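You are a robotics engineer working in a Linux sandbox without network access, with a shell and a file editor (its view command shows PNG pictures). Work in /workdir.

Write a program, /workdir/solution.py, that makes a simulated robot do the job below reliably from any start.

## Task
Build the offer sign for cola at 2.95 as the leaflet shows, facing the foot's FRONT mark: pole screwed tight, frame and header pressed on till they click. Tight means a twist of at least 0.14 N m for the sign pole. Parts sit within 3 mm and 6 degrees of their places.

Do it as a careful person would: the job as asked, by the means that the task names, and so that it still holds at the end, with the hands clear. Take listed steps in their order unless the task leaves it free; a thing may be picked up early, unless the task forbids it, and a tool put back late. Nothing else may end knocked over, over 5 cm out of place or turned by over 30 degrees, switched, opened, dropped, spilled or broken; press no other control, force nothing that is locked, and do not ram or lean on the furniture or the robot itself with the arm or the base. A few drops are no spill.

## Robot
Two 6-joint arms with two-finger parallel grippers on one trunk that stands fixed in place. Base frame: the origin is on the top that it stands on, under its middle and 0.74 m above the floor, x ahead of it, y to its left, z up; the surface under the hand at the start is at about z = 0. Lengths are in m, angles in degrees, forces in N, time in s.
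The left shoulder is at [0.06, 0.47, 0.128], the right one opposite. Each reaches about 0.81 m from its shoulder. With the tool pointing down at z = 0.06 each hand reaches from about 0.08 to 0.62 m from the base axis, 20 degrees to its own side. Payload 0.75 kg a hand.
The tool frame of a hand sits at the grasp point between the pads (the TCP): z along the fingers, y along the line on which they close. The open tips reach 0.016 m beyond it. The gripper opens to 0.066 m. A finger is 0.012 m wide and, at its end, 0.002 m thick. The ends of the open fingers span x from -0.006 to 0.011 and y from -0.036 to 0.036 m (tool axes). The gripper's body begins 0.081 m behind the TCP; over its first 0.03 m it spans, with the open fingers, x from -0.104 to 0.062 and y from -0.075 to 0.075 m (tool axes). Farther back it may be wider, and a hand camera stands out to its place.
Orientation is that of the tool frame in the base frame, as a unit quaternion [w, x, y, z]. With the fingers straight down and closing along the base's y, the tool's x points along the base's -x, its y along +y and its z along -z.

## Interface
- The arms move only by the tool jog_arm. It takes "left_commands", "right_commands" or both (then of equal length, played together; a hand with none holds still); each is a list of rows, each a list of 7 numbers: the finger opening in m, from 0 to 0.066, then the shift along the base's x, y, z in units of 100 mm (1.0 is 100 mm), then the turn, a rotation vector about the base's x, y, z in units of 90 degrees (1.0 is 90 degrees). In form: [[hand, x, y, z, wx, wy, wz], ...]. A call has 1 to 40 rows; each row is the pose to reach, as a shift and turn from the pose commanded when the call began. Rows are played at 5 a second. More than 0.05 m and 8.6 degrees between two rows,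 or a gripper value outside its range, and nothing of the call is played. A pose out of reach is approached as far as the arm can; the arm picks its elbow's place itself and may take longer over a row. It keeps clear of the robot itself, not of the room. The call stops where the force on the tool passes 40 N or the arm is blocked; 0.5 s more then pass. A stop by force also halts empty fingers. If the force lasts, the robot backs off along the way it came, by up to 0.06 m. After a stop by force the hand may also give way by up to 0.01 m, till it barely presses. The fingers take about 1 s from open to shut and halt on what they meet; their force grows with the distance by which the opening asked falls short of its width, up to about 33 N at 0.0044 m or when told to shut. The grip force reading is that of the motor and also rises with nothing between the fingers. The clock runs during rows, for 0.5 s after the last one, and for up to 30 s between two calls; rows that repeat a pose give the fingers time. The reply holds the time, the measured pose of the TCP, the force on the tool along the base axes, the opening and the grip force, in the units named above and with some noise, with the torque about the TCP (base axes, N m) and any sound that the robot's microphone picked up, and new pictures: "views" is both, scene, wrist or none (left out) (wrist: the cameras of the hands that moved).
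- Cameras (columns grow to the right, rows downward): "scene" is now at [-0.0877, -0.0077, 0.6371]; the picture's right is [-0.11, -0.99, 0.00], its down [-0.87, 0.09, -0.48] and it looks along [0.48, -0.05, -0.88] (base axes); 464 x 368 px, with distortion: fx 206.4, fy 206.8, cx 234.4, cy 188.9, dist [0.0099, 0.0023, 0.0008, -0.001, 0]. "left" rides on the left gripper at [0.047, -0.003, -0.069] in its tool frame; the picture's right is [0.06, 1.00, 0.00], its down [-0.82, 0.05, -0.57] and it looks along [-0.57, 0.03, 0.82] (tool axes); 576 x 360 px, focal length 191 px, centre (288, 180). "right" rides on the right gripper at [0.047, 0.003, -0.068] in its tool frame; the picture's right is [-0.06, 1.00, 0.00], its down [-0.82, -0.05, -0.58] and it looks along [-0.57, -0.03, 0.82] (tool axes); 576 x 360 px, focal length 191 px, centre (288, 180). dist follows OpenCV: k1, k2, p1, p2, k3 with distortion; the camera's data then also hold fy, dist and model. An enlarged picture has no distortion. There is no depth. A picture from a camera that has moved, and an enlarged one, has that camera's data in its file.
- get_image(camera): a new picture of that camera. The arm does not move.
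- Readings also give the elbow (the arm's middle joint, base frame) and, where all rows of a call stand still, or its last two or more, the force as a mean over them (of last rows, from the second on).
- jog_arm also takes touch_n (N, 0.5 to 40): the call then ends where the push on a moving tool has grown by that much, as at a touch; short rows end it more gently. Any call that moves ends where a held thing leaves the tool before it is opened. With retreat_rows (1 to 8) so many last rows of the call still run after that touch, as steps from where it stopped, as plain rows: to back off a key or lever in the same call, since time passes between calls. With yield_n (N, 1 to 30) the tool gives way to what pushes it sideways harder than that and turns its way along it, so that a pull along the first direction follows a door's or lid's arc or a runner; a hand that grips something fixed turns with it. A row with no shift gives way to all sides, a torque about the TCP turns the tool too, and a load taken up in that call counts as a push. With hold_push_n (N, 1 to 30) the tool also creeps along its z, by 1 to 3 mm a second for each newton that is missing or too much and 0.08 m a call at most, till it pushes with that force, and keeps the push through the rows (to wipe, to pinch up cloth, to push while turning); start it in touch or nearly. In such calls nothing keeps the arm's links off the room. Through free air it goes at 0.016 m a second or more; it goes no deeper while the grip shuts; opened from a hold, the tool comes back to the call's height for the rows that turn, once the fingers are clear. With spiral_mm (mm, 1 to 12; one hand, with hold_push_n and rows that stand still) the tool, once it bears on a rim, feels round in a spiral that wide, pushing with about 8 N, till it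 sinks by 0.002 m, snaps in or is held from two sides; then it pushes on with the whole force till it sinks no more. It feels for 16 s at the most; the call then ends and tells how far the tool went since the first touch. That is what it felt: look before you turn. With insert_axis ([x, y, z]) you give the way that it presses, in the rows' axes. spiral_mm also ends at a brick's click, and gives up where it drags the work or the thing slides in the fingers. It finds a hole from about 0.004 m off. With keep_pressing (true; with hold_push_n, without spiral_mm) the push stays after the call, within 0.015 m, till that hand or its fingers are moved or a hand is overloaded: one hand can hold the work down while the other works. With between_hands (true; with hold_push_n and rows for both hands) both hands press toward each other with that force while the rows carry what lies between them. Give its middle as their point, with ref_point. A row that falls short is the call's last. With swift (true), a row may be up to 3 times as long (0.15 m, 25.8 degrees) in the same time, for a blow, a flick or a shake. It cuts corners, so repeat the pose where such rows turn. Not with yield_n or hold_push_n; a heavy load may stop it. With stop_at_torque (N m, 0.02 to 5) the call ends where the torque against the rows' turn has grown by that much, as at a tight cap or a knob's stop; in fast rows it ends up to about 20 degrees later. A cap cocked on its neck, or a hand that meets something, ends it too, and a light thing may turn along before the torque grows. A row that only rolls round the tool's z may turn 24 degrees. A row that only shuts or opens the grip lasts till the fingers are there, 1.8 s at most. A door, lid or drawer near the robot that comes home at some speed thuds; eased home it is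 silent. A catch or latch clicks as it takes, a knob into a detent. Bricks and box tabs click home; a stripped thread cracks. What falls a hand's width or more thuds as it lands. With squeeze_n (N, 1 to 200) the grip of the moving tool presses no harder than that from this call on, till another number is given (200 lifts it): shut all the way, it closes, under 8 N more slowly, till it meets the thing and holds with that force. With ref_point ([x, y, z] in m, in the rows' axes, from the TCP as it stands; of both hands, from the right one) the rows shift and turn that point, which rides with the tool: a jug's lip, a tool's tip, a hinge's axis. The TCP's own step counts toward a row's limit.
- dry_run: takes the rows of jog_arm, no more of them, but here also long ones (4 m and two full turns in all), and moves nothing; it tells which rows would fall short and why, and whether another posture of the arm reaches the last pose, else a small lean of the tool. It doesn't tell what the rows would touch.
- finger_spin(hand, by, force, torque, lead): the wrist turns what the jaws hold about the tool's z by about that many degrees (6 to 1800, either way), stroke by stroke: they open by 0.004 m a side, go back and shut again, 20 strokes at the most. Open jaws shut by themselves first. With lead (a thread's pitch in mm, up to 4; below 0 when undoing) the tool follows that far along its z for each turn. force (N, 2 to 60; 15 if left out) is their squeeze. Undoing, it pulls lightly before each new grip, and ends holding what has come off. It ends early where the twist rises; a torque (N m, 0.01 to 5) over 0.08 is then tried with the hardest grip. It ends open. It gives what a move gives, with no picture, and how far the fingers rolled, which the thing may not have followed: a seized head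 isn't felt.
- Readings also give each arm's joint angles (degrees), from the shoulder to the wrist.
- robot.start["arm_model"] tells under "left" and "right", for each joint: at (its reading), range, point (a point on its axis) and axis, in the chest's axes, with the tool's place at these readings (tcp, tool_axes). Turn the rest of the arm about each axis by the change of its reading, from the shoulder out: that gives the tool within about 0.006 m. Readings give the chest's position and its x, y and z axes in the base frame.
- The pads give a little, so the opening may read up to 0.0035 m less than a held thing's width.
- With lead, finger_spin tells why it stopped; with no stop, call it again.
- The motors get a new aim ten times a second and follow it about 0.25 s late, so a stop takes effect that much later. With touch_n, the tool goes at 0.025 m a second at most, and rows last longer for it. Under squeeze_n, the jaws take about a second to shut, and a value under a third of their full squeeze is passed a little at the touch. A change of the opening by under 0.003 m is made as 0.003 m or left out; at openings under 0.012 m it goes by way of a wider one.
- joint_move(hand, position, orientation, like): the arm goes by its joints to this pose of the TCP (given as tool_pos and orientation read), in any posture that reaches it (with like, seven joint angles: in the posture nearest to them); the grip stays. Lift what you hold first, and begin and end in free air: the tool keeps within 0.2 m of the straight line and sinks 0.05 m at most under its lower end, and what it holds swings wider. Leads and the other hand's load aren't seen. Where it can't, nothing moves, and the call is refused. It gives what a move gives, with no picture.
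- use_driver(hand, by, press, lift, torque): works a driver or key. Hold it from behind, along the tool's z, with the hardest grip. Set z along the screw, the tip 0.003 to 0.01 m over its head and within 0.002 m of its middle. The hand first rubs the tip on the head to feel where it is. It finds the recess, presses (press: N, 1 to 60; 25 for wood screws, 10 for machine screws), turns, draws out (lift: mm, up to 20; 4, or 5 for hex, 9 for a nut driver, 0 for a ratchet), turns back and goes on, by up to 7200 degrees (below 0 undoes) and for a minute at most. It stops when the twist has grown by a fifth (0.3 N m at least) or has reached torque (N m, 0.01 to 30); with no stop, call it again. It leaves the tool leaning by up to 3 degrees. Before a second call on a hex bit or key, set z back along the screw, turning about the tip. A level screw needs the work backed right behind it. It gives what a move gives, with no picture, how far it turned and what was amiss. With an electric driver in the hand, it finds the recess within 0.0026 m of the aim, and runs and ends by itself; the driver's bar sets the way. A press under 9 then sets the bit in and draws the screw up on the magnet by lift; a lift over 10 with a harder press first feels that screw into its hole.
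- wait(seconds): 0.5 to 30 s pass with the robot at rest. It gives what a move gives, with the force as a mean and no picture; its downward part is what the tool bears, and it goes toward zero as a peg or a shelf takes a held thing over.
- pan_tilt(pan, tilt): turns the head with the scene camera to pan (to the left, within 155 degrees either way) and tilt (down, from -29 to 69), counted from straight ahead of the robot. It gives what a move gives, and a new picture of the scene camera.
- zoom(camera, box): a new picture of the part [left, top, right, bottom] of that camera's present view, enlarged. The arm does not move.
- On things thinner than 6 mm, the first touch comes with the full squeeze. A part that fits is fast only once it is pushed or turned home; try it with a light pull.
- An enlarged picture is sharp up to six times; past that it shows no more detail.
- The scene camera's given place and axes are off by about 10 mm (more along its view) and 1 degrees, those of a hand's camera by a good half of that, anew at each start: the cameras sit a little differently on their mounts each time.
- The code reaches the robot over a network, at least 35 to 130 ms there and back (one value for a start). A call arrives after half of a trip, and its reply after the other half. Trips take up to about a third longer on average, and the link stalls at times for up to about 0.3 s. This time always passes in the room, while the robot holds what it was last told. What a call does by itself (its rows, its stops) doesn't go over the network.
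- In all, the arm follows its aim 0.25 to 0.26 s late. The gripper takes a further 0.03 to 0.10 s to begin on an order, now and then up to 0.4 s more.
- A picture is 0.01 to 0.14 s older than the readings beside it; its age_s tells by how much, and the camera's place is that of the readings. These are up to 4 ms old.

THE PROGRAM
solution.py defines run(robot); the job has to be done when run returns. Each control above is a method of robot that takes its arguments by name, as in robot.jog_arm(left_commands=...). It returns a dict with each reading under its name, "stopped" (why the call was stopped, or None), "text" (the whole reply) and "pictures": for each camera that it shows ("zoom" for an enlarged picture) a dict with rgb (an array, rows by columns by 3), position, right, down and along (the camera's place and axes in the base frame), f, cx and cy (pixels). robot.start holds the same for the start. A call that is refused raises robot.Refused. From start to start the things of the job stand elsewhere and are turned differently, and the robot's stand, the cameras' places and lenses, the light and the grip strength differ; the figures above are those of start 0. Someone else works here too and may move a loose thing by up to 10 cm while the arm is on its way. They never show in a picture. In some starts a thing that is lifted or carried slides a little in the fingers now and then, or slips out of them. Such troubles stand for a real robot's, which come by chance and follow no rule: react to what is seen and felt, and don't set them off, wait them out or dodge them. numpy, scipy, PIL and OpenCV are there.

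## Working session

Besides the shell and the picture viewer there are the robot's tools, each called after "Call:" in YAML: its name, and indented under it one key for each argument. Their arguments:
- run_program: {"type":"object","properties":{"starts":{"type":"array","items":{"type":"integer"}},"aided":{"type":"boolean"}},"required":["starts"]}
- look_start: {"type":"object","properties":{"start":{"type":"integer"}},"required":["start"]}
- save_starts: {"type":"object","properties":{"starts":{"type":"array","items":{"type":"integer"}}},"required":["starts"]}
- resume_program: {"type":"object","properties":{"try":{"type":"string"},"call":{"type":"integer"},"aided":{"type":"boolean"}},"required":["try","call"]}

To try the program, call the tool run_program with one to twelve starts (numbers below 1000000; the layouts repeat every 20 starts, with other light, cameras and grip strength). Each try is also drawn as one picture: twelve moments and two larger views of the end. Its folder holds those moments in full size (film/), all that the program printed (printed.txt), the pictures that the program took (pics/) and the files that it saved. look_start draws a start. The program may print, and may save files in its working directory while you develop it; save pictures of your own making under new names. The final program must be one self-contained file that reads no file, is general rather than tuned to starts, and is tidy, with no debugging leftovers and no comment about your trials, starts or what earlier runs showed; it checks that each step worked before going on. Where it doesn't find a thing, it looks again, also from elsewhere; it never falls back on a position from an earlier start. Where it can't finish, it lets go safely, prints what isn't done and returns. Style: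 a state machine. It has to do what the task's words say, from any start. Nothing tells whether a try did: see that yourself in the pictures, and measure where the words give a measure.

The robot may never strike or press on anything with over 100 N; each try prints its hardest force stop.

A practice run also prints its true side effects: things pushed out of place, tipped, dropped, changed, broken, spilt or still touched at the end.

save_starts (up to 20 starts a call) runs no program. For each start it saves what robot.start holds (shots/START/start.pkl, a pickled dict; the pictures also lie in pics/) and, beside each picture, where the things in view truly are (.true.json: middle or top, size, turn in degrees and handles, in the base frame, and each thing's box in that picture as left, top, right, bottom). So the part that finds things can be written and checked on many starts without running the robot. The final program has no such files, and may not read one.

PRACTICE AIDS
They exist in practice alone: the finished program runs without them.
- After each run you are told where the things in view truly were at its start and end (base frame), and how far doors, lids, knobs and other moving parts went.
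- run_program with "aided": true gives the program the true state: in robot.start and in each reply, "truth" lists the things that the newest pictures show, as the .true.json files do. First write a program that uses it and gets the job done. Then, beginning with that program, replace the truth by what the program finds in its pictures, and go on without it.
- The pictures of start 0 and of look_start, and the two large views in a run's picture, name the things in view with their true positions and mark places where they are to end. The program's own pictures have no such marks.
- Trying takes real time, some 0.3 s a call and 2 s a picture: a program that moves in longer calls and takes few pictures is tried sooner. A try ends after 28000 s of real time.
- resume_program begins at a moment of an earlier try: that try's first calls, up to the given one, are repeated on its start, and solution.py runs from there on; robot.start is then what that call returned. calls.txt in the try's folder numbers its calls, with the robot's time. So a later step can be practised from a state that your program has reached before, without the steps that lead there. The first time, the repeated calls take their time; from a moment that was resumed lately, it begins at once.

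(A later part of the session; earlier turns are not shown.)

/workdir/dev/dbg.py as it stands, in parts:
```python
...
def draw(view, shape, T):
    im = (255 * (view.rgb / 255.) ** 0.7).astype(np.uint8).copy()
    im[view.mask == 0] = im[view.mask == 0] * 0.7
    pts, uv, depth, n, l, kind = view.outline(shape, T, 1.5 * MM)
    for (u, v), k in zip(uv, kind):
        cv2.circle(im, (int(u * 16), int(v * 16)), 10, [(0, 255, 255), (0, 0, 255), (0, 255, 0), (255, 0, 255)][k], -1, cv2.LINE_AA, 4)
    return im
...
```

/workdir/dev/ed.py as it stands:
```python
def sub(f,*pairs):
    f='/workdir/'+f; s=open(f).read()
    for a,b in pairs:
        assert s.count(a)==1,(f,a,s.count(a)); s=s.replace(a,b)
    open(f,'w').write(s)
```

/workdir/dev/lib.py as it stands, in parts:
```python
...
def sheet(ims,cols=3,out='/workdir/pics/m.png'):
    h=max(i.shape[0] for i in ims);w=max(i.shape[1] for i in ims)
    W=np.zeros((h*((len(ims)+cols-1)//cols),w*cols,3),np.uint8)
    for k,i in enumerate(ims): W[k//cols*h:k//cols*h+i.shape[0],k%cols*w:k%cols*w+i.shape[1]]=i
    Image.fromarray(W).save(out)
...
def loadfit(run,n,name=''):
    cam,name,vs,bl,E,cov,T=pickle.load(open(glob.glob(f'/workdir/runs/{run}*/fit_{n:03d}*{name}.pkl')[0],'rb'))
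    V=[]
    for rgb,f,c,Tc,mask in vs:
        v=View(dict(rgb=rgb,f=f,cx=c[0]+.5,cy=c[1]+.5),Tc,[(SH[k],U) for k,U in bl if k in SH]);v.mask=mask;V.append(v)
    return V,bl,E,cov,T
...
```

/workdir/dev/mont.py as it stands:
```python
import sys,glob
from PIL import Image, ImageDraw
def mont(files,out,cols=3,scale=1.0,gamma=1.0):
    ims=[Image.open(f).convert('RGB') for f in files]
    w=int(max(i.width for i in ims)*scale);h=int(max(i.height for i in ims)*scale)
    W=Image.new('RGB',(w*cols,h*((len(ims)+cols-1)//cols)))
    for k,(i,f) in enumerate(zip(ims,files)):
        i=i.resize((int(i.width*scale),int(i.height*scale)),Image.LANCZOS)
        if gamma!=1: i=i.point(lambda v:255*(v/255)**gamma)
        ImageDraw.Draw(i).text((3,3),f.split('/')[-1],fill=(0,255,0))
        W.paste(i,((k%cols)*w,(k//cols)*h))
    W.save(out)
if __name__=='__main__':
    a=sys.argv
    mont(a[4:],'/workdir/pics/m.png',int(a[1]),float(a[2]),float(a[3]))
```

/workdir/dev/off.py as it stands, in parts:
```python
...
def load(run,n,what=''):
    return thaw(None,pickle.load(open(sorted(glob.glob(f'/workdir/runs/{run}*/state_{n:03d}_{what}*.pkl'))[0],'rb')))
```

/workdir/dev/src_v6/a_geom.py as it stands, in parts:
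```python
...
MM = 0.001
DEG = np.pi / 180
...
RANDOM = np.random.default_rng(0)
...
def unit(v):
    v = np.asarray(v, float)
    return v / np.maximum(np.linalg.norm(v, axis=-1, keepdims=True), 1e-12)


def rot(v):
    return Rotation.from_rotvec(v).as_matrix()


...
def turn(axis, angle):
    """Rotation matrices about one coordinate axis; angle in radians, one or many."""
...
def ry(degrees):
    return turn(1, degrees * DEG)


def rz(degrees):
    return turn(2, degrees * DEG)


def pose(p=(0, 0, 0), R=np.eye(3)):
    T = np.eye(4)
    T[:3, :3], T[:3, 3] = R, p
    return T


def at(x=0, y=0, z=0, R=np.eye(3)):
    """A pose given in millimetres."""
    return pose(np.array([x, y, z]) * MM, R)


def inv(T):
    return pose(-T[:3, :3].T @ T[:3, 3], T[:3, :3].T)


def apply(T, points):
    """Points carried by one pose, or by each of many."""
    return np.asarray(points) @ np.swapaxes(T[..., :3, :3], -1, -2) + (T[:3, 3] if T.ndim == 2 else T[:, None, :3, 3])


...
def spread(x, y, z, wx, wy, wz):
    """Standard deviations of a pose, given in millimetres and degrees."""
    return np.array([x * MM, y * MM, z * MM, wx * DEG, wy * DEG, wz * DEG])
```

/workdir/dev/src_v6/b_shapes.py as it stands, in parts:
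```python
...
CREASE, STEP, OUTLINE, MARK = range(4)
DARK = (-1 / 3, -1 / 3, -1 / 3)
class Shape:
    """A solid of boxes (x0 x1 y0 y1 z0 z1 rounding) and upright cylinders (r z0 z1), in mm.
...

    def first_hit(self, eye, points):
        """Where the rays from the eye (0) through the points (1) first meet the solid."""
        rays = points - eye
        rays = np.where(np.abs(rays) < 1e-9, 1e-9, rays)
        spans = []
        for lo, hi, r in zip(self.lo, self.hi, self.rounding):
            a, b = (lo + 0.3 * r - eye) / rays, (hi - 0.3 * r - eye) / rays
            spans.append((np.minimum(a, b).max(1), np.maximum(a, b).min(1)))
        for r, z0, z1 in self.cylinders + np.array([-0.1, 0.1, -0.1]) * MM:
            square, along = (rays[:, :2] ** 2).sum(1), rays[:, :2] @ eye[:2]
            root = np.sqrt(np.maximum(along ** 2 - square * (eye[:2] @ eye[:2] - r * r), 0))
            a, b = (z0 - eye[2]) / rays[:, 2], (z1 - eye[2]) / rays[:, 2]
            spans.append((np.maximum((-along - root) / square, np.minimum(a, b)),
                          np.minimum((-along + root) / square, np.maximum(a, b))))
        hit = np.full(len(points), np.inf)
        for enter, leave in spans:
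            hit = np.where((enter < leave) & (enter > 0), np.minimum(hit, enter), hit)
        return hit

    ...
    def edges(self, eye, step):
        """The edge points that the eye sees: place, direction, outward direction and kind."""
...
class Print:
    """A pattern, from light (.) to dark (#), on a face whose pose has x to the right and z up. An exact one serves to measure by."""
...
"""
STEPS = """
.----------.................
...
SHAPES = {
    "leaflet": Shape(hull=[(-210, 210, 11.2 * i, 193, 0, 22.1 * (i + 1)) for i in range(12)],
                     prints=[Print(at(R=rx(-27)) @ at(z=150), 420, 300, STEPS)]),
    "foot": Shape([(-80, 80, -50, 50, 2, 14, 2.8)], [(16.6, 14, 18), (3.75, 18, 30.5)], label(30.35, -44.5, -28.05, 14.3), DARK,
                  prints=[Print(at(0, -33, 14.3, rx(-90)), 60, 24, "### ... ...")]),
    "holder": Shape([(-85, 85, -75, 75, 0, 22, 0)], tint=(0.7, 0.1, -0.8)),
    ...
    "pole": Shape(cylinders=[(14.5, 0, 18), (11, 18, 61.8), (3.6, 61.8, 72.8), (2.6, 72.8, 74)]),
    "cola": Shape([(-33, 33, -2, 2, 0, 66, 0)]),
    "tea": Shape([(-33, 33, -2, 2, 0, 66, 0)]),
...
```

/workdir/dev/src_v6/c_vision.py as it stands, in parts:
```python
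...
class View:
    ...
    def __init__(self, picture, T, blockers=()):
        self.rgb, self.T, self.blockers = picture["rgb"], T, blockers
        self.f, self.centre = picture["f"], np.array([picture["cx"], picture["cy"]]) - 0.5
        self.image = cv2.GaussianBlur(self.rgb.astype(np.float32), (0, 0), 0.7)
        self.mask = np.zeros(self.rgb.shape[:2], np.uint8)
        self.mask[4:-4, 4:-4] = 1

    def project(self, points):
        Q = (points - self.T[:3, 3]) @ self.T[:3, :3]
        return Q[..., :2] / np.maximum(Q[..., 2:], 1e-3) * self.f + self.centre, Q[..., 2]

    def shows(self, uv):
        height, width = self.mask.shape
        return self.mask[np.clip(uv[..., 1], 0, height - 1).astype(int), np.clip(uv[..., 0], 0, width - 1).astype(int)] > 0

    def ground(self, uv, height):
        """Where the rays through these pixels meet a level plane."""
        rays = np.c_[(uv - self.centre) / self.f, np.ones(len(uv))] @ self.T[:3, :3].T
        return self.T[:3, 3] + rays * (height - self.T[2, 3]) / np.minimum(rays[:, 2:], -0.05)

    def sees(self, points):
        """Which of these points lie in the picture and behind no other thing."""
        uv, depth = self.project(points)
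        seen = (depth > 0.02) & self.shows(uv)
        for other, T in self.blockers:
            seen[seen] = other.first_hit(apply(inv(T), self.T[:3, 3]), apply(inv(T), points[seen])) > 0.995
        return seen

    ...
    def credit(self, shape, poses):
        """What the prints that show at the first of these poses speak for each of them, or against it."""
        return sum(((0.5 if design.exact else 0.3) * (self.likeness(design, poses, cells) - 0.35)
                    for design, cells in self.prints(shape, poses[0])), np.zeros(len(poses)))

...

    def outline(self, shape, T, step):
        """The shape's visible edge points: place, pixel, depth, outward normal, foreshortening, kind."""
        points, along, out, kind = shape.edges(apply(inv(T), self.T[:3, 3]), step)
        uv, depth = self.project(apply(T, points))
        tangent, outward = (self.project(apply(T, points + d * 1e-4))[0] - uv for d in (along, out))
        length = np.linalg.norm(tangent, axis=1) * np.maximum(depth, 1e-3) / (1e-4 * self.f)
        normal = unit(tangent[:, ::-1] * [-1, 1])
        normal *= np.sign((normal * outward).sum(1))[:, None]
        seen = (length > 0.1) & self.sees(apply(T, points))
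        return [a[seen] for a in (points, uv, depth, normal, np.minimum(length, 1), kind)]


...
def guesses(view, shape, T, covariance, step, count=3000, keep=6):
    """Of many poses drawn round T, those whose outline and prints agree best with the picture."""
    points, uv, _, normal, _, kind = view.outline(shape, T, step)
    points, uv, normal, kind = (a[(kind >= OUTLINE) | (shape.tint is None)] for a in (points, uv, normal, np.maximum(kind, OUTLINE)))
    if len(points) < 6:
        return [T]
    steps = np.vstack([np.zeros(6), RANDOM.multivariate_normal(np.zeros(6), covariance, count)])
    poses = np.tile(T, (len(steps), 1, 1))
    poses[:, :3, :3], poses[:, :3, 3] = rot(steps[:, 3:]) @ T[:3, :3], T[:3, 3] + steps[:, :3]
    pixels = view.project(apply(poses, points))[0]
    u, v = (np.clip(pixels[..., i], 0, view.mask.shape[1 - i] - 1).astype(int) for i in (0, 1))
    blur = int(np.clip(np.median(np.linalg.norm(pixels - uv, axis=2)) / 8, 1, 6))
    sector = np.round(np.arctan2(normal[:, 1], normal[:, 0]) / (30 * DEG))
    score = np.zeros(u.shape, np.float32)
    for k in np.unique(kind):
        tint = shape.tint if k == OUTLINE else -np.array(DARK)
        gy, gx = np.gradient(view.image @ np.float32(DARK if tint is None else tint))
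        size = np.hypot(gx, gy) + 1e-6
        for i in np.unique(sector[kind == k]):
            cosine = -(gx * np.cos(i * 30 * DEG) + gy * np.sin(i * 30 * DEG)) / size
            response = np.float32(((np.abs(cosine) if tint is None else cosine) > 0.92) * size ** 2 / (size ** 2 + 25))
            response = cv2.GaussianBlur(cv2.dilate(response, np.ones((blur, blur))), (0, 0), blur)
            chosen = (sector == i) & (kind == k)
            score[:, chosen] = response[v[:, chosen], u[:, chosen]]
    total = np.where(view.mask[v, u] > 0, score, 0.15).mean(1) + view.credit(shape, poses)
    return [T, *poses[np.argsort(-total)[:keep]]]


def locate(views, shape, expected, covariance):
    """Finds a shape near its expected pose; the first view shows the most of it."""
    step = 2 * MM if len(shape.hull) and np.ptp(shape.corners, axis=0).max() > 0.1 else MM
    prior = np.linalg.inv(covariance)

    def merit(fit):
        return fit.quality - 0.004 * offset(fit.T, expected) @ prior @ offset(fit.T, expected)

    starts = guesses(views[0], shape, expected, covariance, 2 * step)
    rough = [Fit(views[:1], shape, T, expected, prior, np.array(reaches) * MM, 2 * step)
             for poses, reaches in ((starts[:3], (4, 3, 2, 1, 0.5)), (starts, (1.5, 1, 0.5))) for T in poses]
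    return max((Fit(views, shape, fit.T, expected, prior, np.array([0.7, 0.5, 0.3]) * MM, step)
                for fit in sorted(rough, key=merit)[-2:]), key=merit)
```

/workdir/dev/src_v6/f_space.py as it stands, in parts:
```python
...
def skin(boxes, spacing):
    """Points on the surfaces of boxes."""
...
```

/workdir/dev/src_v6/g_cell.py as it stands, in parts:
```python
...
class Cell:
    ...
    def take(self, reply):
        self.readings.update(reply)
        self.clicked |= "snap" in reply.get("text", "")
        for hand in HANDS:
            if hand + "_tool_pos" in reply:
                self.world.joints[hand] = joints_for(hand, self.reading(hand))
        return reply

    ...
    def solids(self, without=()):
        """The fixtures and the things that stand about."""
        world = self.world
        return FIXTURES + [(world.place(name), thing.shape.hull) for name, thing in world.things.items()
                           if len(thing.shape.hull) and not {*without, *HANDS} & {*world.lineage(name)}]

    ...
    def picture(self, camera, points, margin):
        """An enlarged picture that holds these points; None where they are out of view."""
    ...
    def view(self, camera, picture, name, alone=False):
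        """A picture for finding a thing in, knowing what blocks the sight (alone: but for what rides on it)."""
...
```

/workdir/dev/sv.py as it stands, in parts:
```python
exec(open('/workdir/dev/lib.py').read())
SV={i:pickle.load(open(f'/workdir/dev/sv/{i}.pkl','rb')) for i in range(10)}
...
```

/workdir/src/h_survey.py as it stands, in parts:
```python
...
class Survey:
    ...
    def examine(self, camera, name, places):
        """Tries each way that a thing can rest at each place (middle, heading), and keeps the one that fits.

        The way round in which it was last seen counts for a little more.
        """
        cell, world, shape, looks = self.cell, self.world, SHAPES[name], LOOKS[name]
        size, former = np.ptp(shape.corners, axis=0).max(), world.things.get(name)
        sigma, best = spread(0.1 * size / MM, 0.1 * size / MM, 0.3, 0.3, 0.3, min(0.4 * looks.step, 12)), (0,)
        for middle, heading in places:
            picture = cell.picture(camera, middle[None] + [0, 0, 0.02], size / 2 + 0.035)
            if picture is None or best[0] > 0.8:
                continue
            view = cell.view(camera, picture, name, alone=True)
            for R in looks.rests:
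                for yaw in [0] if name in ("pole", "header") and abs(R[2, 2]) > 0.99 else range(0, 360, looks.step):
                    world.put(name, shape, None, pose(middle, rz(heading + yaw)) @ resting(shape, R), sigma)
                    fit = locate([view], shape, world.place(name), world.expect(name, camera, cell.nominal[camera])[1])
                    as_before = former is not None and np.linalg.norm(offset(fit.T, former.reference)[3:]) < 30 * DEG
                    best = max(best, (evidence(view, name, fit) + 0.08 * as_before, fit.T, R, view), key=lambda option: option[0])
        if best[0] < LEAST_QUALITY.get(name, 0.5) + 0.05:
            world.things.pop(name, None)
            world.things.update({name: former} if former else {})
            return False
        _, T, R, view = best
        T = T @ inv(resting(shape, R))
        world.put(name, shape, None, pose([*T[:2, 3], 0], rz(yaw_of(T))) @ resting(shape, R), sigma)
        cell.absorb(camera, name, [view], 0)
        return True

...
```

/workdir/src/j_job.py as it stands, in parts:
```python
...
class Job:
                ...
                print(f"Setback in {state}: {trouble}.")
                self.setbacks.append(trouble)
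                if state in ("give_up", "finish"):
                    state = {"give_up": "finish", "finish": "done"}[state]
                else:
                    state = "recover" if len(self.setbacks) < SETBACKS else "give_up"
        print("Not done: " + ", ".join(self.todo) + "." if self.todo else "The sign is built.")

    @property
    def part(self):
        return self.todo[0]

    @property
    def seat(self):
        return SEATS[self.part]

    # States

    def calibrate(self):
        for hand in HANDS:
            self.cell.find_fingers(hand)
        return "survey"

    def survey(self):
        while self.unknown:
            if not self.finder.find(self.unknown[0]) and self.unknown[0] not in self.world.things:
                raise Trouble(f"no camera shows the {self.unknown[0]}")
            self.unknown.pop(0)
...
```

View /workdir/pics/m.png

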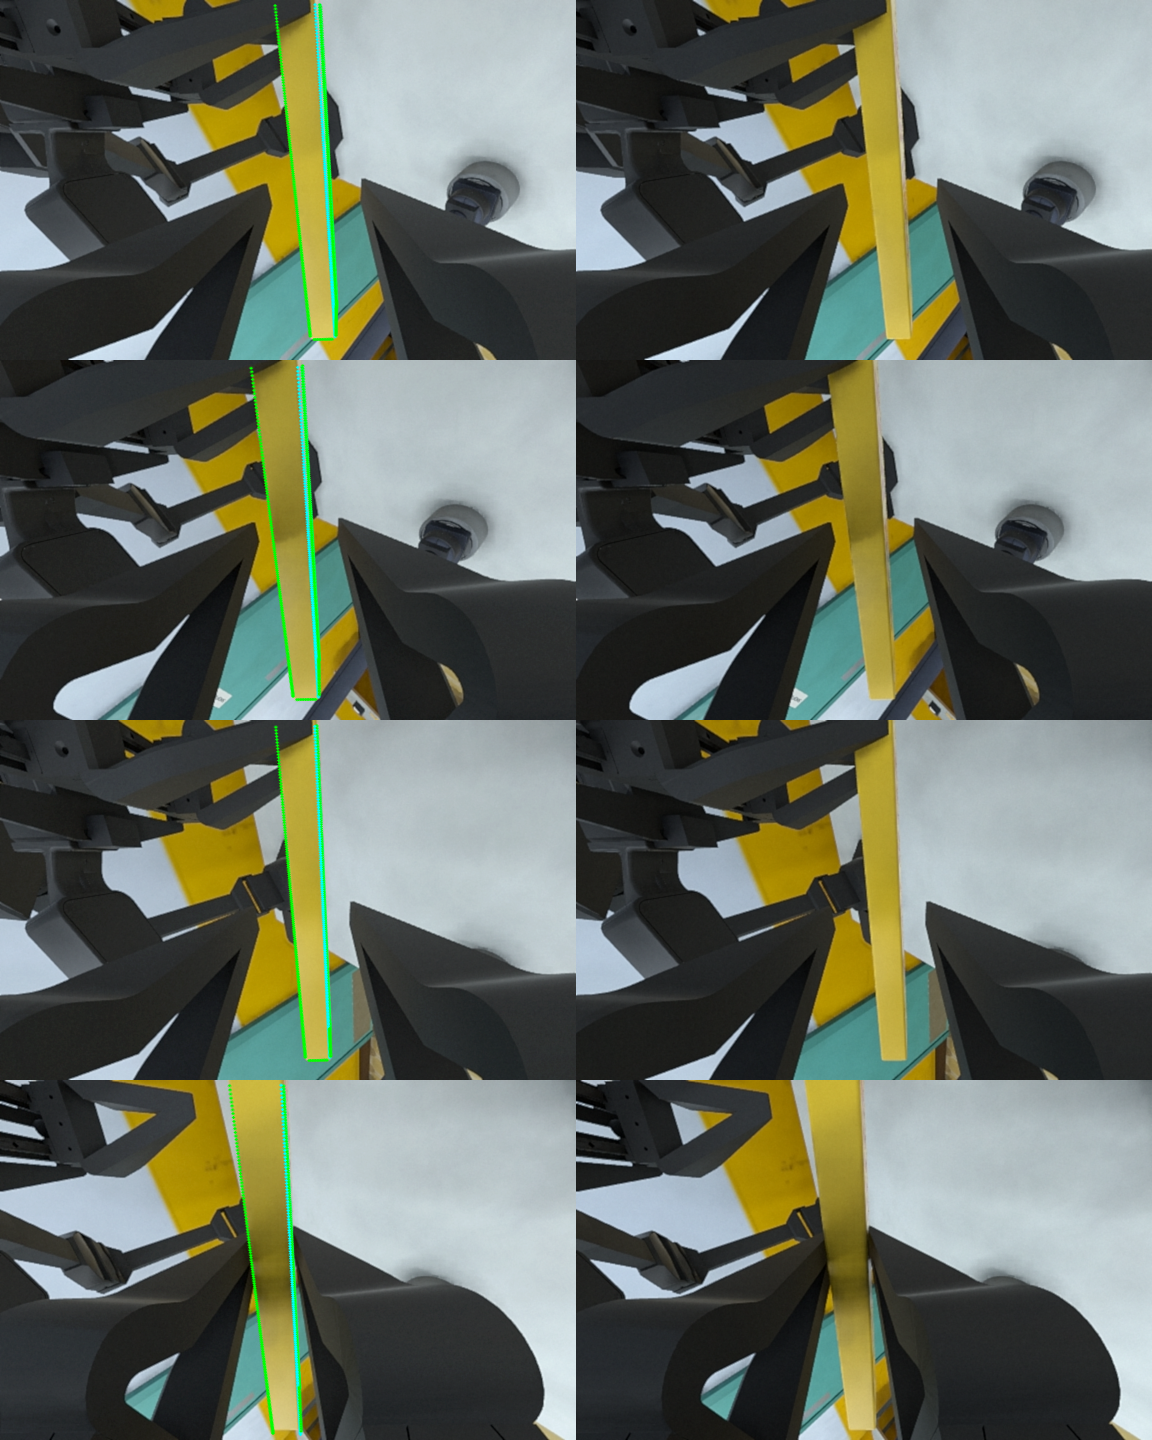

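```bash
cd /workdir && export OMP_NUM_THREADS=1 OPENBLAS_NUM_THREADS=1 && python3 dev/mont.py 2 1 0.8 runs/033_start118/fit_131_scene_pole.jpg runs/033_start118/fit_134_left_pole.jpg runs/033_start119/fit_303_scene_cola.jpg runs/033_start118/fit_137_left_pole.jpg; for r in 033_start118 033_start119 028_start30 028_start36 023_start0 013_start13; do echo $r; grep -h "held thing left\|shut on" runs/$r/printed.txt | cut -c1-90 | grep -B1 "held thing"; done; sed -n 35,42p runs/033_start118/calls.txt | cut -c1-200
```

```text
033_start118
    #34 left shut on 20.4 force 32.9
    #38 jog_arm t=66.2 stopped=stopped in row 25 (left hand): the held thing left the tool
--
    #81 right shut on 20.9 force 33.4
    #101 jog_arm t=205.1 stopped=stopped in row 10 (right hand): the held thing left the t
033_start119
    #40 left shut on 20.5 force 33.1
    #41 jog_arm t=67.8 stopped=stopped in row 7 (left hand): the held thing left the tool;
--
    #269 right shut on 2.9 force 33.4
    #293 jog_arm t=536.8 stopped=stopped in row 9 (right hand): the held thing left the to
028_start30
    #51 right shut on 20.6 force 33.0
    #84 jog_arm t=161.1 stopped=stopped in row 9 (right hand): the held thing left the too
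028_start36
    #570 left shut on 37.1 force 33.4
    #571 jog_arm t=980.0 stopped=stopped in row 6 (left hand): the held thing left the too
023_start0
    #136 left shut on 17.3 force 32.6
    #139 jog_arm t=262.1 stopped=stopped in row 9 (left hand): the held thing left the too
013_start13
  #42 jog_arm t=195.1 stopped=stopped in row 6 (left hand): the held thing left the tool; 
35 57.9 s jog_arm
36 59.0 s wait
37 59.1 s zoom
38 66.2 s jog_arm
39 67.6 s jog_arm
40 69.4 s jog_arm
41 76.5 s jog_arm
42 76.6 s zoom
```

View /workdir/pics/m.png

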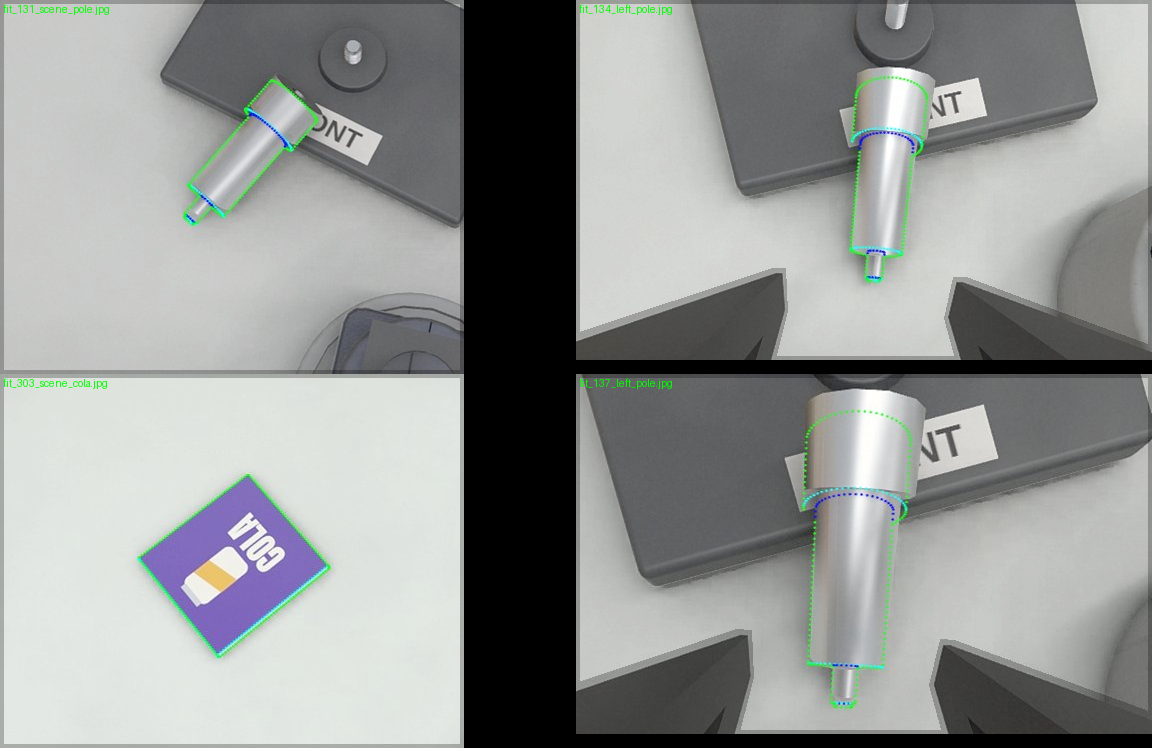

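```bash
cd /workdir && export OMP_NUM_THREADS=1 OPENBLAS_NUM_THREADS=1 && python3 - <<'E'
import json
d=json.load(open('/workdir/shots/60/pics/000_scene.true.json'))
for t in (d if isinstance(d,list) else d.get('things',d)):
    if 'cola' in str(t) or 'two' in str(t) or 'pole' in str(t): print(t)
E
cat > /tmp/a.py <<'E'
exec(open('/workdir/dev/lib.py').read())
ims=[]
for f in sorted(glob.glob('/workdir/runs/033_start1[01]*/fit_*_cola.pkl'))+sorted(glob.glob('/workdir/runs/033_start1[01]*/fit_*_nine.pkl')):
    run=f.split('/')[-2]; n=int(f.split('fit_')[1][:3]); name=f.split('_')[-1][:-4]
    V,bl,E,cov,T=loadfit(run,n,name); e=unit(apply(inv(T),V[0].T[:3,3])-[0,0,.033])
    if abs(e[1])>.8 and not any(k[0]==(run,name,e[1]>0) for k in ims):
        x,z=np.meshgrid(np.linspace(-36,36,144),np.linspace(69,-3,144)); s=1 if e[1]<0 else -1
        uv=V[0].project(apply(T,np.stack([s*x,0*x-2*s,z],-1).reshape(-1,3)*MM))[0].reshape(144,144,2).astype(np.float32)
        im=cv2.remap(V[0].rgb,uv,None,cv2.INTER_LINEAR); cv2.putText(im,f"{run[-3:]} {n} {'F' if s>0 else 'B'}",(2,10),0,.35,(0,255,0))
        ims.append(((run,name,e[1]>0),im))
sheet([i for _,i in ims],8)
E
python3 /tmp/a.py
```

```text
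{'name': 'cola tile', 'centre': [0.312, -0.307, 0.043], 'size': [0.066, 0.004, 0.066], 'yaw': -126.0, 'tilt': 0, 'foot_top_z': [0.01, 0.076], 'box': [297, 170, 318, 187]}
{'name': 'number two tile', 'centre': [0.214, -0.35, 0.043], 'size': [0.032, 0.004, 0.066], 'yaw': -126.0, 'tilt': 0, 'foot_top_z': [0.01, 0.076], 'box': [318, 194, 334, 206]}
{'name': 'sign pole', 'centre': [0.2, 0.124, 0.013], 'size': [0.029, 0.029, 0.074], 'yaw': 146.0, 'tilt': 95, 'foot_top_z': [-0.005, 0.03], 'box': [188, 206, 204, 225]}
```

View /workdir/pics/m.png

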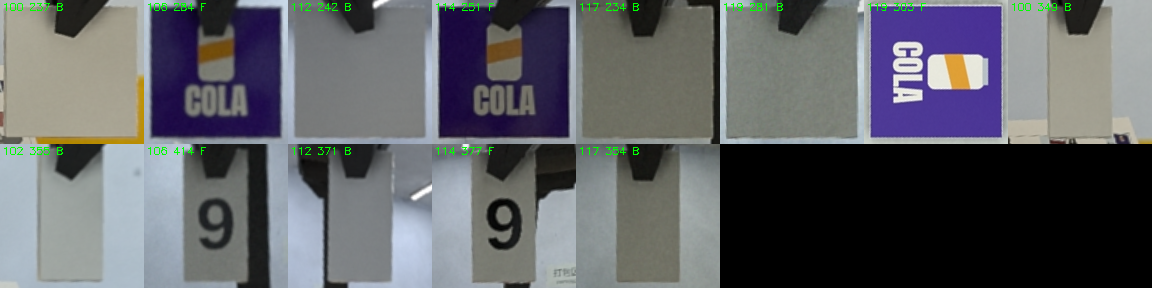

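```bash
cd /workdir && export OMP_NUM_THREADS=1 OPENBLAS_NUM_THREADS=1 && cat > /tmp/a.py <<'E'
exec(open('/workdir/dev/lib.py').read())
V,bl,E,cov,T=loadfit('033_start119',303,'cola')
for a in (90,-90):
    U=T@at(z=33)@at(R=ry(a))@at(z=-33)
    x,z=np.meshgrid(np.arange(-19.75,20,.5),np.arange(59.75,8,-.5))
    uv=V[0].project(apply(U,np.stack([x,0*x-2,z],-1).reshape(-1,3)*MM))[0].reshape(*x.shape,2).astype(np.float32)
    g=cv2.remap(V[0].rgb[...,1].astype(np.float32),uv,None,cv2.INTER_LINEAR); g=cv2.resize(g,(10,13),interpolation=cv2.INTER_AREA)
    k=np.round(3*(g.max()-g)/np.ptp(g)).astype(int); print('\n'.join(''.join('.-+#'[c] for c in r) for r in k)); print()
E
python3 /tmp/a.py; cat dev/sv.py | head -20; ls runs/033_start118/pics | tail -8; ls runs/033_start119/state_* | tail -30 | xargs -n1 basename | tr '\n' ' '
```

```text
###---+###
##+....###
##+...-###
##+----###
###----###
##+-...+##
##+....+##
###----###
#+++++#++#
#--.--#--#
#-+---#--#
#-.-.--.-#
##########

##########
#-+-+-+-+#
#-.+--.--#
#--#---+-#
#--#-.-.-#
###++++###
##+....+##
##+....+##
##+.---###
###----###
###---.+##
##+....+##
###-...###

exec(open('/workdir/dev/lib.py').read())
SV={i:pickle.load(open(f'/workdir/dev/sv/{i}.pkl','rb')) for i in range(10)}
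def tr(i,n):
    return {t['name']:t for t in SV[i]['truth']}.get(n)
def vw(i,k):
    p=SV[i][k]; return View(p,read_camera(p))
def rect(v,T,x0,x1,z0,z1,res):
    xs=np.arange(x0,x1,res)+res/2; zs=np.arange(z1,z0,-res)-res/2
    X,Z=np.meshgrid(xs,zs)
    uv=v.project(apply(T,np.stack([X,0*X,Z],-1).reshape(-1,3)*MM))[0].reshape(*X.shape,2).astype(np.float32)
    return cv2.remap(v.rgb,uv,None,cv2.INTER_CUBIC)
NM={'foot':'sign foot','pole':'sign pole','frame':'price frame','header':'sign header','holder':'tile holder','cola':'cola tile','tea':'tea tile',**{k:f'number {k} tile' for k in('two','nine','five','three','seven')}}
def tpose(t,k):
    R=rz(t['yaw'])
    if t['tilt']>45:
        R={'pole':R@ry(95),'frame':R@rx(99),'header':R@rx(90)}[k]
    return pose(t['centre'],R)@pose([0,0,-t['size'][2]/2])
def tp(i,k): return tpose(tr(i,NM[k]),k)
194_zoom.json
194_zoom.png
195_zoom.json
195_zoom.png
199_zoom.json
199_zoom.png
202_zoom.json
202_zoom.png
state_041_recover_pole.pkl state_044_survey_pole.pkl state_049_choose_pole.pkl state_049_pick_pole.pkl state_064_choose_pole.pkl state_064_mount_pole.pkl state_105_press_pole.pkl state_110_choose_pole.pkl state_110_screw_pole.pkl state_166_check_pole.pkl state_174_choose_frame.pkl state_175_pick_frame.pkl state_191_choose_frame.pkl state_191_hand_over_frame.pkl state_211_choose_frame.pkl state_212_mount_frame.pkl state_240_press_frame.pkl state_247_check_frame.pkl state_247_choose_frame.pkl state_253_choose_cola.pkl state_254_pick_cola.pkl state_272_choose_cola.pkl state_272_mount_cola.pkl state_293_recover_cola.pkl state_298_survey_cola.pkl state_303_choose_cola.pkl state_303_finish_cola.pkl state_303_give_up_cola.pkl state_303_recover_cola.pkl state_303_survey_cola.pkl 
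```

```bash
cd /workdir && export OMP_NUM_THREADS=1 OPENBLAS_NUM_THREADS=1 && cat > /tmp/e.py <<'E'
exec(open('/workdir/dev/ed.py').read())
sub('src/b_shapes.py',
('STEPS = """','''COLA = """
###----###
###----###
##+-...+##
##+....+##
###----###
#+++++#++#
#--.--#--#
#-+---#--#
#-.-.--.-#
##########
"""
STEPS = """'''),
("""    "cola": Shape([(-33, 33, -2, 2, 0, 66, 0)]),""","""    "cola": Shape([(-33, 33, -2, 2, 0, 66, 0)], prints=[Print(at(0, -2, 28), 40, 40, COLA)]),"""),
("""    def first_hit(self, eye, points):
        \"\"\"Where the rays""","""    @property
    def size(self):
        return np.ptp(self.corners, axis=0).max() if len(self.hull) else 0

    def flips(self):
        \"\"\"The turns about its middle that leave the shape in the same box.\"\"\"
        extent, middle = np.ptp(self.corners, axis=0), pose((self.corners.min(0) + self.corners.max(0)) / 2)
        turns = [rz(back) @ ry(angle) for back in (0, 180) for angle in (0, 90, 180, 270)]
        return [middle @ at(R=R) @ inv(middle) for R in turns if np.allclose(np.abs(R @ extent), extent)]

    def first_hit(self, eye, points):
        \"\"\"Where the rays"""))
sub('src/c_vision.py',
("""        self.mask[4:-4, 4:-4] = 1
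""","""        self.mask[4:-4, 4:-4] = 1
        self.novelty = np.ones(self.mask.shape, np.float32)
"""),
("""    def shows(self, uv):
        height, width = self.mask.shape
        return self.mask[np.clip(uv[..., 1], 0, height - 1).astype(int), np.clip(uv[..., 0], 0, width - 1).astype(int)] > 0
""","""    def pixels(self, uv):
        \"\"\"Rows and columns, kept within the picture.\"\"\"
        return tuple(np.clip(uv[..., 1 - i], 0, self.mask.shape[i] - 1).astype(int) for i in (0, 1))
"""),
("(depth > 0.02) & self.shows(uv)","(depth > 0.02) & (self.mask[self.pixels(uv)] > 0)"),
("""    def outline(self, shape, T, step):
        \"\"\"The shape's visible edge points: place, pixel, depth, outward normal, foreshortening, kind.\"\"\"
        points, along, out, kind = shape.edges(apply(inv(T), self.T[:3, 3]), step)
        uv, depth = self.project(apply(T, points))
        tangent, outward = (self.project(apply(T, points + d * 1e-4))[0] - uv for d in (along, out))
        length = np.linalg.norm(tangent, axis=1) * np.maximum(depth, 1e-3) / (1e-4 * self.f)
        normal = unit(tangent[:, ::-1] * [-1, 1])
        normal *= np.sign((normal * outward).sum(1))[:, None]
        seen = (length > 0.1) & self.sees(apply(T, points))
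        return [a[seen] for a in (points, uv, depth, normal, np.minimum(length, 1), kind)]
""","""    def trace(self, T, points, along, out):
        \"\"\"Edge points at one pose or many: their pixel, depth, outward normal and foreshortening.\"\"\"
        uv, depth = self.project(apply(T, points))
        tangent, outward = (self.project(apply(T, points + d * 1e-4))[0] - uv for d in (along, out))
        length = np.linalg.norm(tangent, axis=-1) * np.maximum(depth, 1e-3) / (1e-4 * self.f)
        normal = unit(tangent[..., ::-1] * [-1, 1])
        return uv, depth, normal * np.sign((normal * outward).sum(-1))[..., None], np.minimum(length, 1)

    def outline(self, shape, T, step):
        \"\"\"The shape's visible edge points: place, pixel, depth, outward normal, foreshortening, kind.\"\"\"
        points, along, out, kind = shape.edges(apply(inv(T), self.T[:3, 3]), step)
        uv, depth, normal, length = self.trace(T, points, along, out)
        seen = (length > 0.1) & self.sees(apply(T, points))
        return [a[seen] for a in (points, uv, depth, normal, length, kind)]

    def edge_maps(self, tint, blur):
        \"\"\"For each of twelve sectors, how near each pixel is to an edge that faces that way.\"\"\"
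        gy, gx = np.gradient(self.image @ np.float32(DARK if tint is None else tint))
        size, maps = np.hypot(gx, gy) + 1e-6, []
        strength = self.novelty * size ** 2 / (size ** 2 + 25)
        for c, s in turn(2, np.arange(12) * 30 * DEG)[:, :2, 0].tolist():
            cosine = -(gx * c + gy * s) / size
            response = ((np.abs(cosine) if tint is None else cosine) > 0.92) * strength
            maps.append(cv2.GaussianBlur(cv2.dilate(response, np.ones((blur, blur))), (0, 0), blur))
        return np.where(self.mask > 0, maps, 0.15)


def sector(normal):
    return np.round(np.arctan2(normal[..., 1], normal[..., 0]) / (30 * DEG)).astype(int) % 12
"""),
("""    u, v = (np.clip(pixels[..., i], 0, view.mask.shape[1 - i] - 1).astype(int) for i in (0, 1))
    blur = int(np.clip(np.median(np.linalg.norm(pixels - uv, axis=2)) / 8, 1, 6))
    sector = np.round(np.arctan2(normal[:, 1], normal[:, 0]) / (30 * DEG))
    score = np.zeros(u.shape, np.float32)
    for k in np.unique(kind):
        tint = shape.tint if k == OUTLINE else -np.array(DARK)
        gy, gx = np.gradient(view.image @ np.float32(DARK if tint is None else tint))
        size = np.hypot(gx, gy) + 1e-6
        for i in np.unique(sector[kind == k]):
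            cosine = -(gx * np.cos(i * 30 * DEG) + gy * np.sin(i * 30 * DEG)) / size
            response = np.float32(((np.abs(cosine) if tint is None else cosine) > 0.92) * size ** 2 / (size ** 2 + 25))
            response = cv2.GaussianBlur(cv2.dilate(response, np.ones((blur, blur))), (0, 0), blur)
            chosen = (sector == i) & (kind == k)
            score[:, chosen] = response[v[:, chosen], u[:, chosen]]
    total = np.where(view.mask[v, u] > 0, score, 0.15).mean(1) + view.credit(shape, poses)
    return""","""    blur, total = int(np.clip(np.median(np.linalg.norm(pixels - uv, axis=2)) / 8, 1, 6)), view.credit(shape, poses)
    for k in np.unique(kind):
        maps = view.edge_maps(shape.tint if k == OUTLINE else -np.array(DARK), blur)
        total += maps[(sector(normal[kind == k]), *view.pixels(pixels[:, kind == k]))].sum(1) / len(kind)
    return"""),
("step = 2 * MM if len(shape.hull) and np.ptp(shape.corners, axis=0).max() > 0.1 else MM","step = 2 * MM if shape.size > 0.1 else MM"))
sub('src/h_survey.py',("np.ptp(shape.corners, axis=0).max(), world.things.get(name)","shape.size, world.things.get(name)"))
E
python3 /tmp/e.py; git status 2>/dev/null | head -1; mv src/h_survey.py src/i_survey.py; mv src/j_job.py src/k_job.py; mv src/i_plan.py src/j_plan.py
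cat > src/h_fallen.py <<'E'


# ---------------------------------------------------------------- how a fallen part can lie

class Ground:
    """The heights of the table and of what stands on it."""

    def __init__(self, solids):
        self.heights = np.zeros((1000, 1000), np.float32)
        for corners in (apply(T, list(itertools.product(*box))) for T, boxes in solids for box in boxes):
            if corners[:, 2].min() < 0.04:
                layer = cv2.fillConvexPoly(0 * self.heights, cv2.convexHull(self.cells(corners[:, :2])), corners[:, 2].max())
                self.heights = np.maximum(self.heights, layer)

    @staticmethod
    def cells(xy):
        return np.clip(500 * xy + 500.5, 0, 999).astype(np.int32)

    def drop(self, points, xy, R):
        """How high the origin of some points stays when they are let down at these places, so turned."""
        turned = (np.float32(R).reshape(-1, 3) @ np.float32(points.T)).reshape(len(R), 3, -1)
        cells = self.cells(turned[:, :2] + np.float32(xy)[..., None])
        return (self.heights.take(1000 * cells[:, 1] + cells[:, 0]) - turned[:, 2]).max(1)

    def settle(self, points, xy, R, angles):
        """The poses that the points reach from there by tipping, in steps of these angles, while their origin sinks."""
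        z = self.drop(points, xy, R)
        for angle, axis, side in itertools.product(angles, range(3), (1, -1)):
            tipped = R @ turn(axis, side * angle * DEG)
            height = self.drop(points, xy, tipped)
            sinks = height < z - 0.1 * MM
            R, z = np.where(sinks[:, None, None], tipped, R), np.where(sinks, height, z)
        poses = np.tile(np.eye(4), (len(R), 1, 1))
        poses[:, :3, :3], poses[:, :3, 3] = R, np.c_[xy, z]
        return poses


def agreement(view, shape, poses, blur):
    """How much of a shape's outline the picture shows at each of many poses, within a blur in metres."""
    maps = view.edge_maps(shape.tint, int(np.clip(0.6 * blur * view.f / np.median(view.project(poses[:, :3, 3])[1]), 1, 15)))
    eyes = np.einsum("nij,ni->nj", poses[:, :3, :3], view.T[:3, 3] - poses[:, :3, 3])
    aspects = np.round(3 * unit(eyes - shape.corners.mean(0))) @ [1, 7, 49]
    scores = np.zeros(len(poses))
    for alike in (aspects == aspect for aspect in np.unique(aspects)):
        points, along, out, kind = shape.edges(eyes[alike].mean(0), shape.size / 20)
        uv, _, normal, length = view.trace(poses[alike], points[kind == OUTLINE], along[kind == OUTLINE], out[kind == OUTLINE])
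        scores[alike] = (maps[(sector(normal), *view.pixels(uv))] * length).sum(1) / (length.sum(1) + 10)
    return scores


def fallen_poses(view, shape, ground, middle, reach, keep=4):
    """Distinct poses in which a shape can lie near a place and which agree best with the picture."""
    points = skin(shape.hull, max(shape.size / 15, 0.007))
    centre = points.mean(0)
    a, b, c, *xy = RANDOM.uniform(-1, 1, (5, 8000))
    R = turn(2, np.pi * a) @ turn(1, np.arccos(b)) @ turn(2, np.pi * c * (len(shape.lo) > 0))
    xy = middle[:2] + reach * np.transpose(xy)
    for blur, angles, parents in ((6 * MM, (24, 24, 24, 12, 6, 3, 1.5), 200), (3 * MM, (6, 3, 1.5), 80), (1.5 * MM, (3, 1.5, 0.7), 1)):
        poses = ground.settle(points - centre, xy, R, angles)
        poses = poses[np.argsort(-agreement(view, shape, poses @ pose(-centre), blur))]
        young = poses[np.arange(2400) % parents]
        xy = young[:, :2, 3] + RANDOM.normal(0, 0.7 * blur, (2400, 2))
        R = rot(RANDOM.normal(0, blur / shape.size, (2400, 3))) @ young[:, :3, :3]
    found = []
    while len(poses) and len(found) < keep:
        found.append(poses[0] @ pose(-centre))
        poses = poses[np.linalg.norm(poses[:, :3, 3] - poses[0, :3, 3], axis=1) > 6 * MM]
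    return found
E
cat > dev/t_fall.py <<'E'
exec(open('/workdir/dev/off.py').read())
ims=[]
for run,st,n,name,mid,reach in (('033_start118',131,131,'pole',(.159,.061),.1),('033_start118',131,134,'pole',(.11,.09),.03),('033_start119',303,303,'cola',(.15,.17),.04)):
    job=load(run,st); c=job.cell; w=c.world; V,bl,E,cov,T=loadfit(run,n,name); v=V[0]; shape=SHAPES[name]
    t0=time.time(); g=Ground(c.solids(without=[name])); P=fallen_poses(v,shape,g,np.array(mid),reach); t1=time.time()
    fits=[locate([v],shape,T,np.diag(spread(3,3,3,3,3,4)**2)) for T in P]
    print(run,n,'%.1f %.1f'%(t1-t0,time.time()-t1),[round(f.quality,2) for f in fits]); f=max(fits,key=lambda f:f.quality)
    print(apply(f.T,[0,0,shape.size/2]),f.T[:3,2],f.T[:3,1]); ims.append(draw(v,[(shape,f.T)]))
sheet(ims,3)
E
python3 dev/t_fall.py
```

```text
033_start118 131 2.0 0.9 [np.float64(0.79), np.float64(0.4), np.float64(0.38), np.float64(0.46)]
[0.096 0.101 0.022] [-0.779  0.5   -0.379] [-0.542 -0.841  0.003]
033_start118 134 1.7 0.9 [np.float64(0.67), np.float64(0.39), np.float64(0.66), np.float64(0.23)]
[0.09  0.097 0.017] [-0.783  0.488 -0.386] [-0.524 -0.852 -0.012]
033_start119 303 1.5 1.0 [np.float64(0.88), np.float64(0.88), np.float64(0.93), np.float64(0.81)]
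[ 0.152  0.184 -0.005] [ 0.713  0.701 -0.011] [0.008 0.007 1.   ]
```

View /workdir/pics/m.png

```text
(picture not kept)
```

```bash
cd /workdir && ls src && wc -l src/*.py && grep -n "fallen\|novelty" src/*.py | cut -c1-160
```

```text
a_geom.py
b_shapes.py
c_vision.py
d_arm.py
e_world.py
f_space.py
g_cell.py
h_fallen.py
i_survey.py
j_plan.py
k_job.py
   91 src/a_geom.py
  223 src/b_shapes.py
  202 src/c_vision.py
   45 src/d_arm.py
  100 src/e_world.py
  115 src/f_space.py
  286 src/g_cell.py
   68 src/h_fallen.py
  170 src/i_survey.py
  210 src/j_plan.py
  357 src/k_job.py
 1867 total
src/c_vision.py:19:        self.novelty = np.ones(self.mask.shape, np.float32)
src/c_vision.py:95:        strength = self.novelty * size ** 2 / (size ** 2 + 25)
src/h_fallen.py:3:# ---------------------------------------------------------------- how a fallen part can lie
src/h_fallen.py:51:def fallen_poses(view, shape, ground, middle, reach, keep=4):
```

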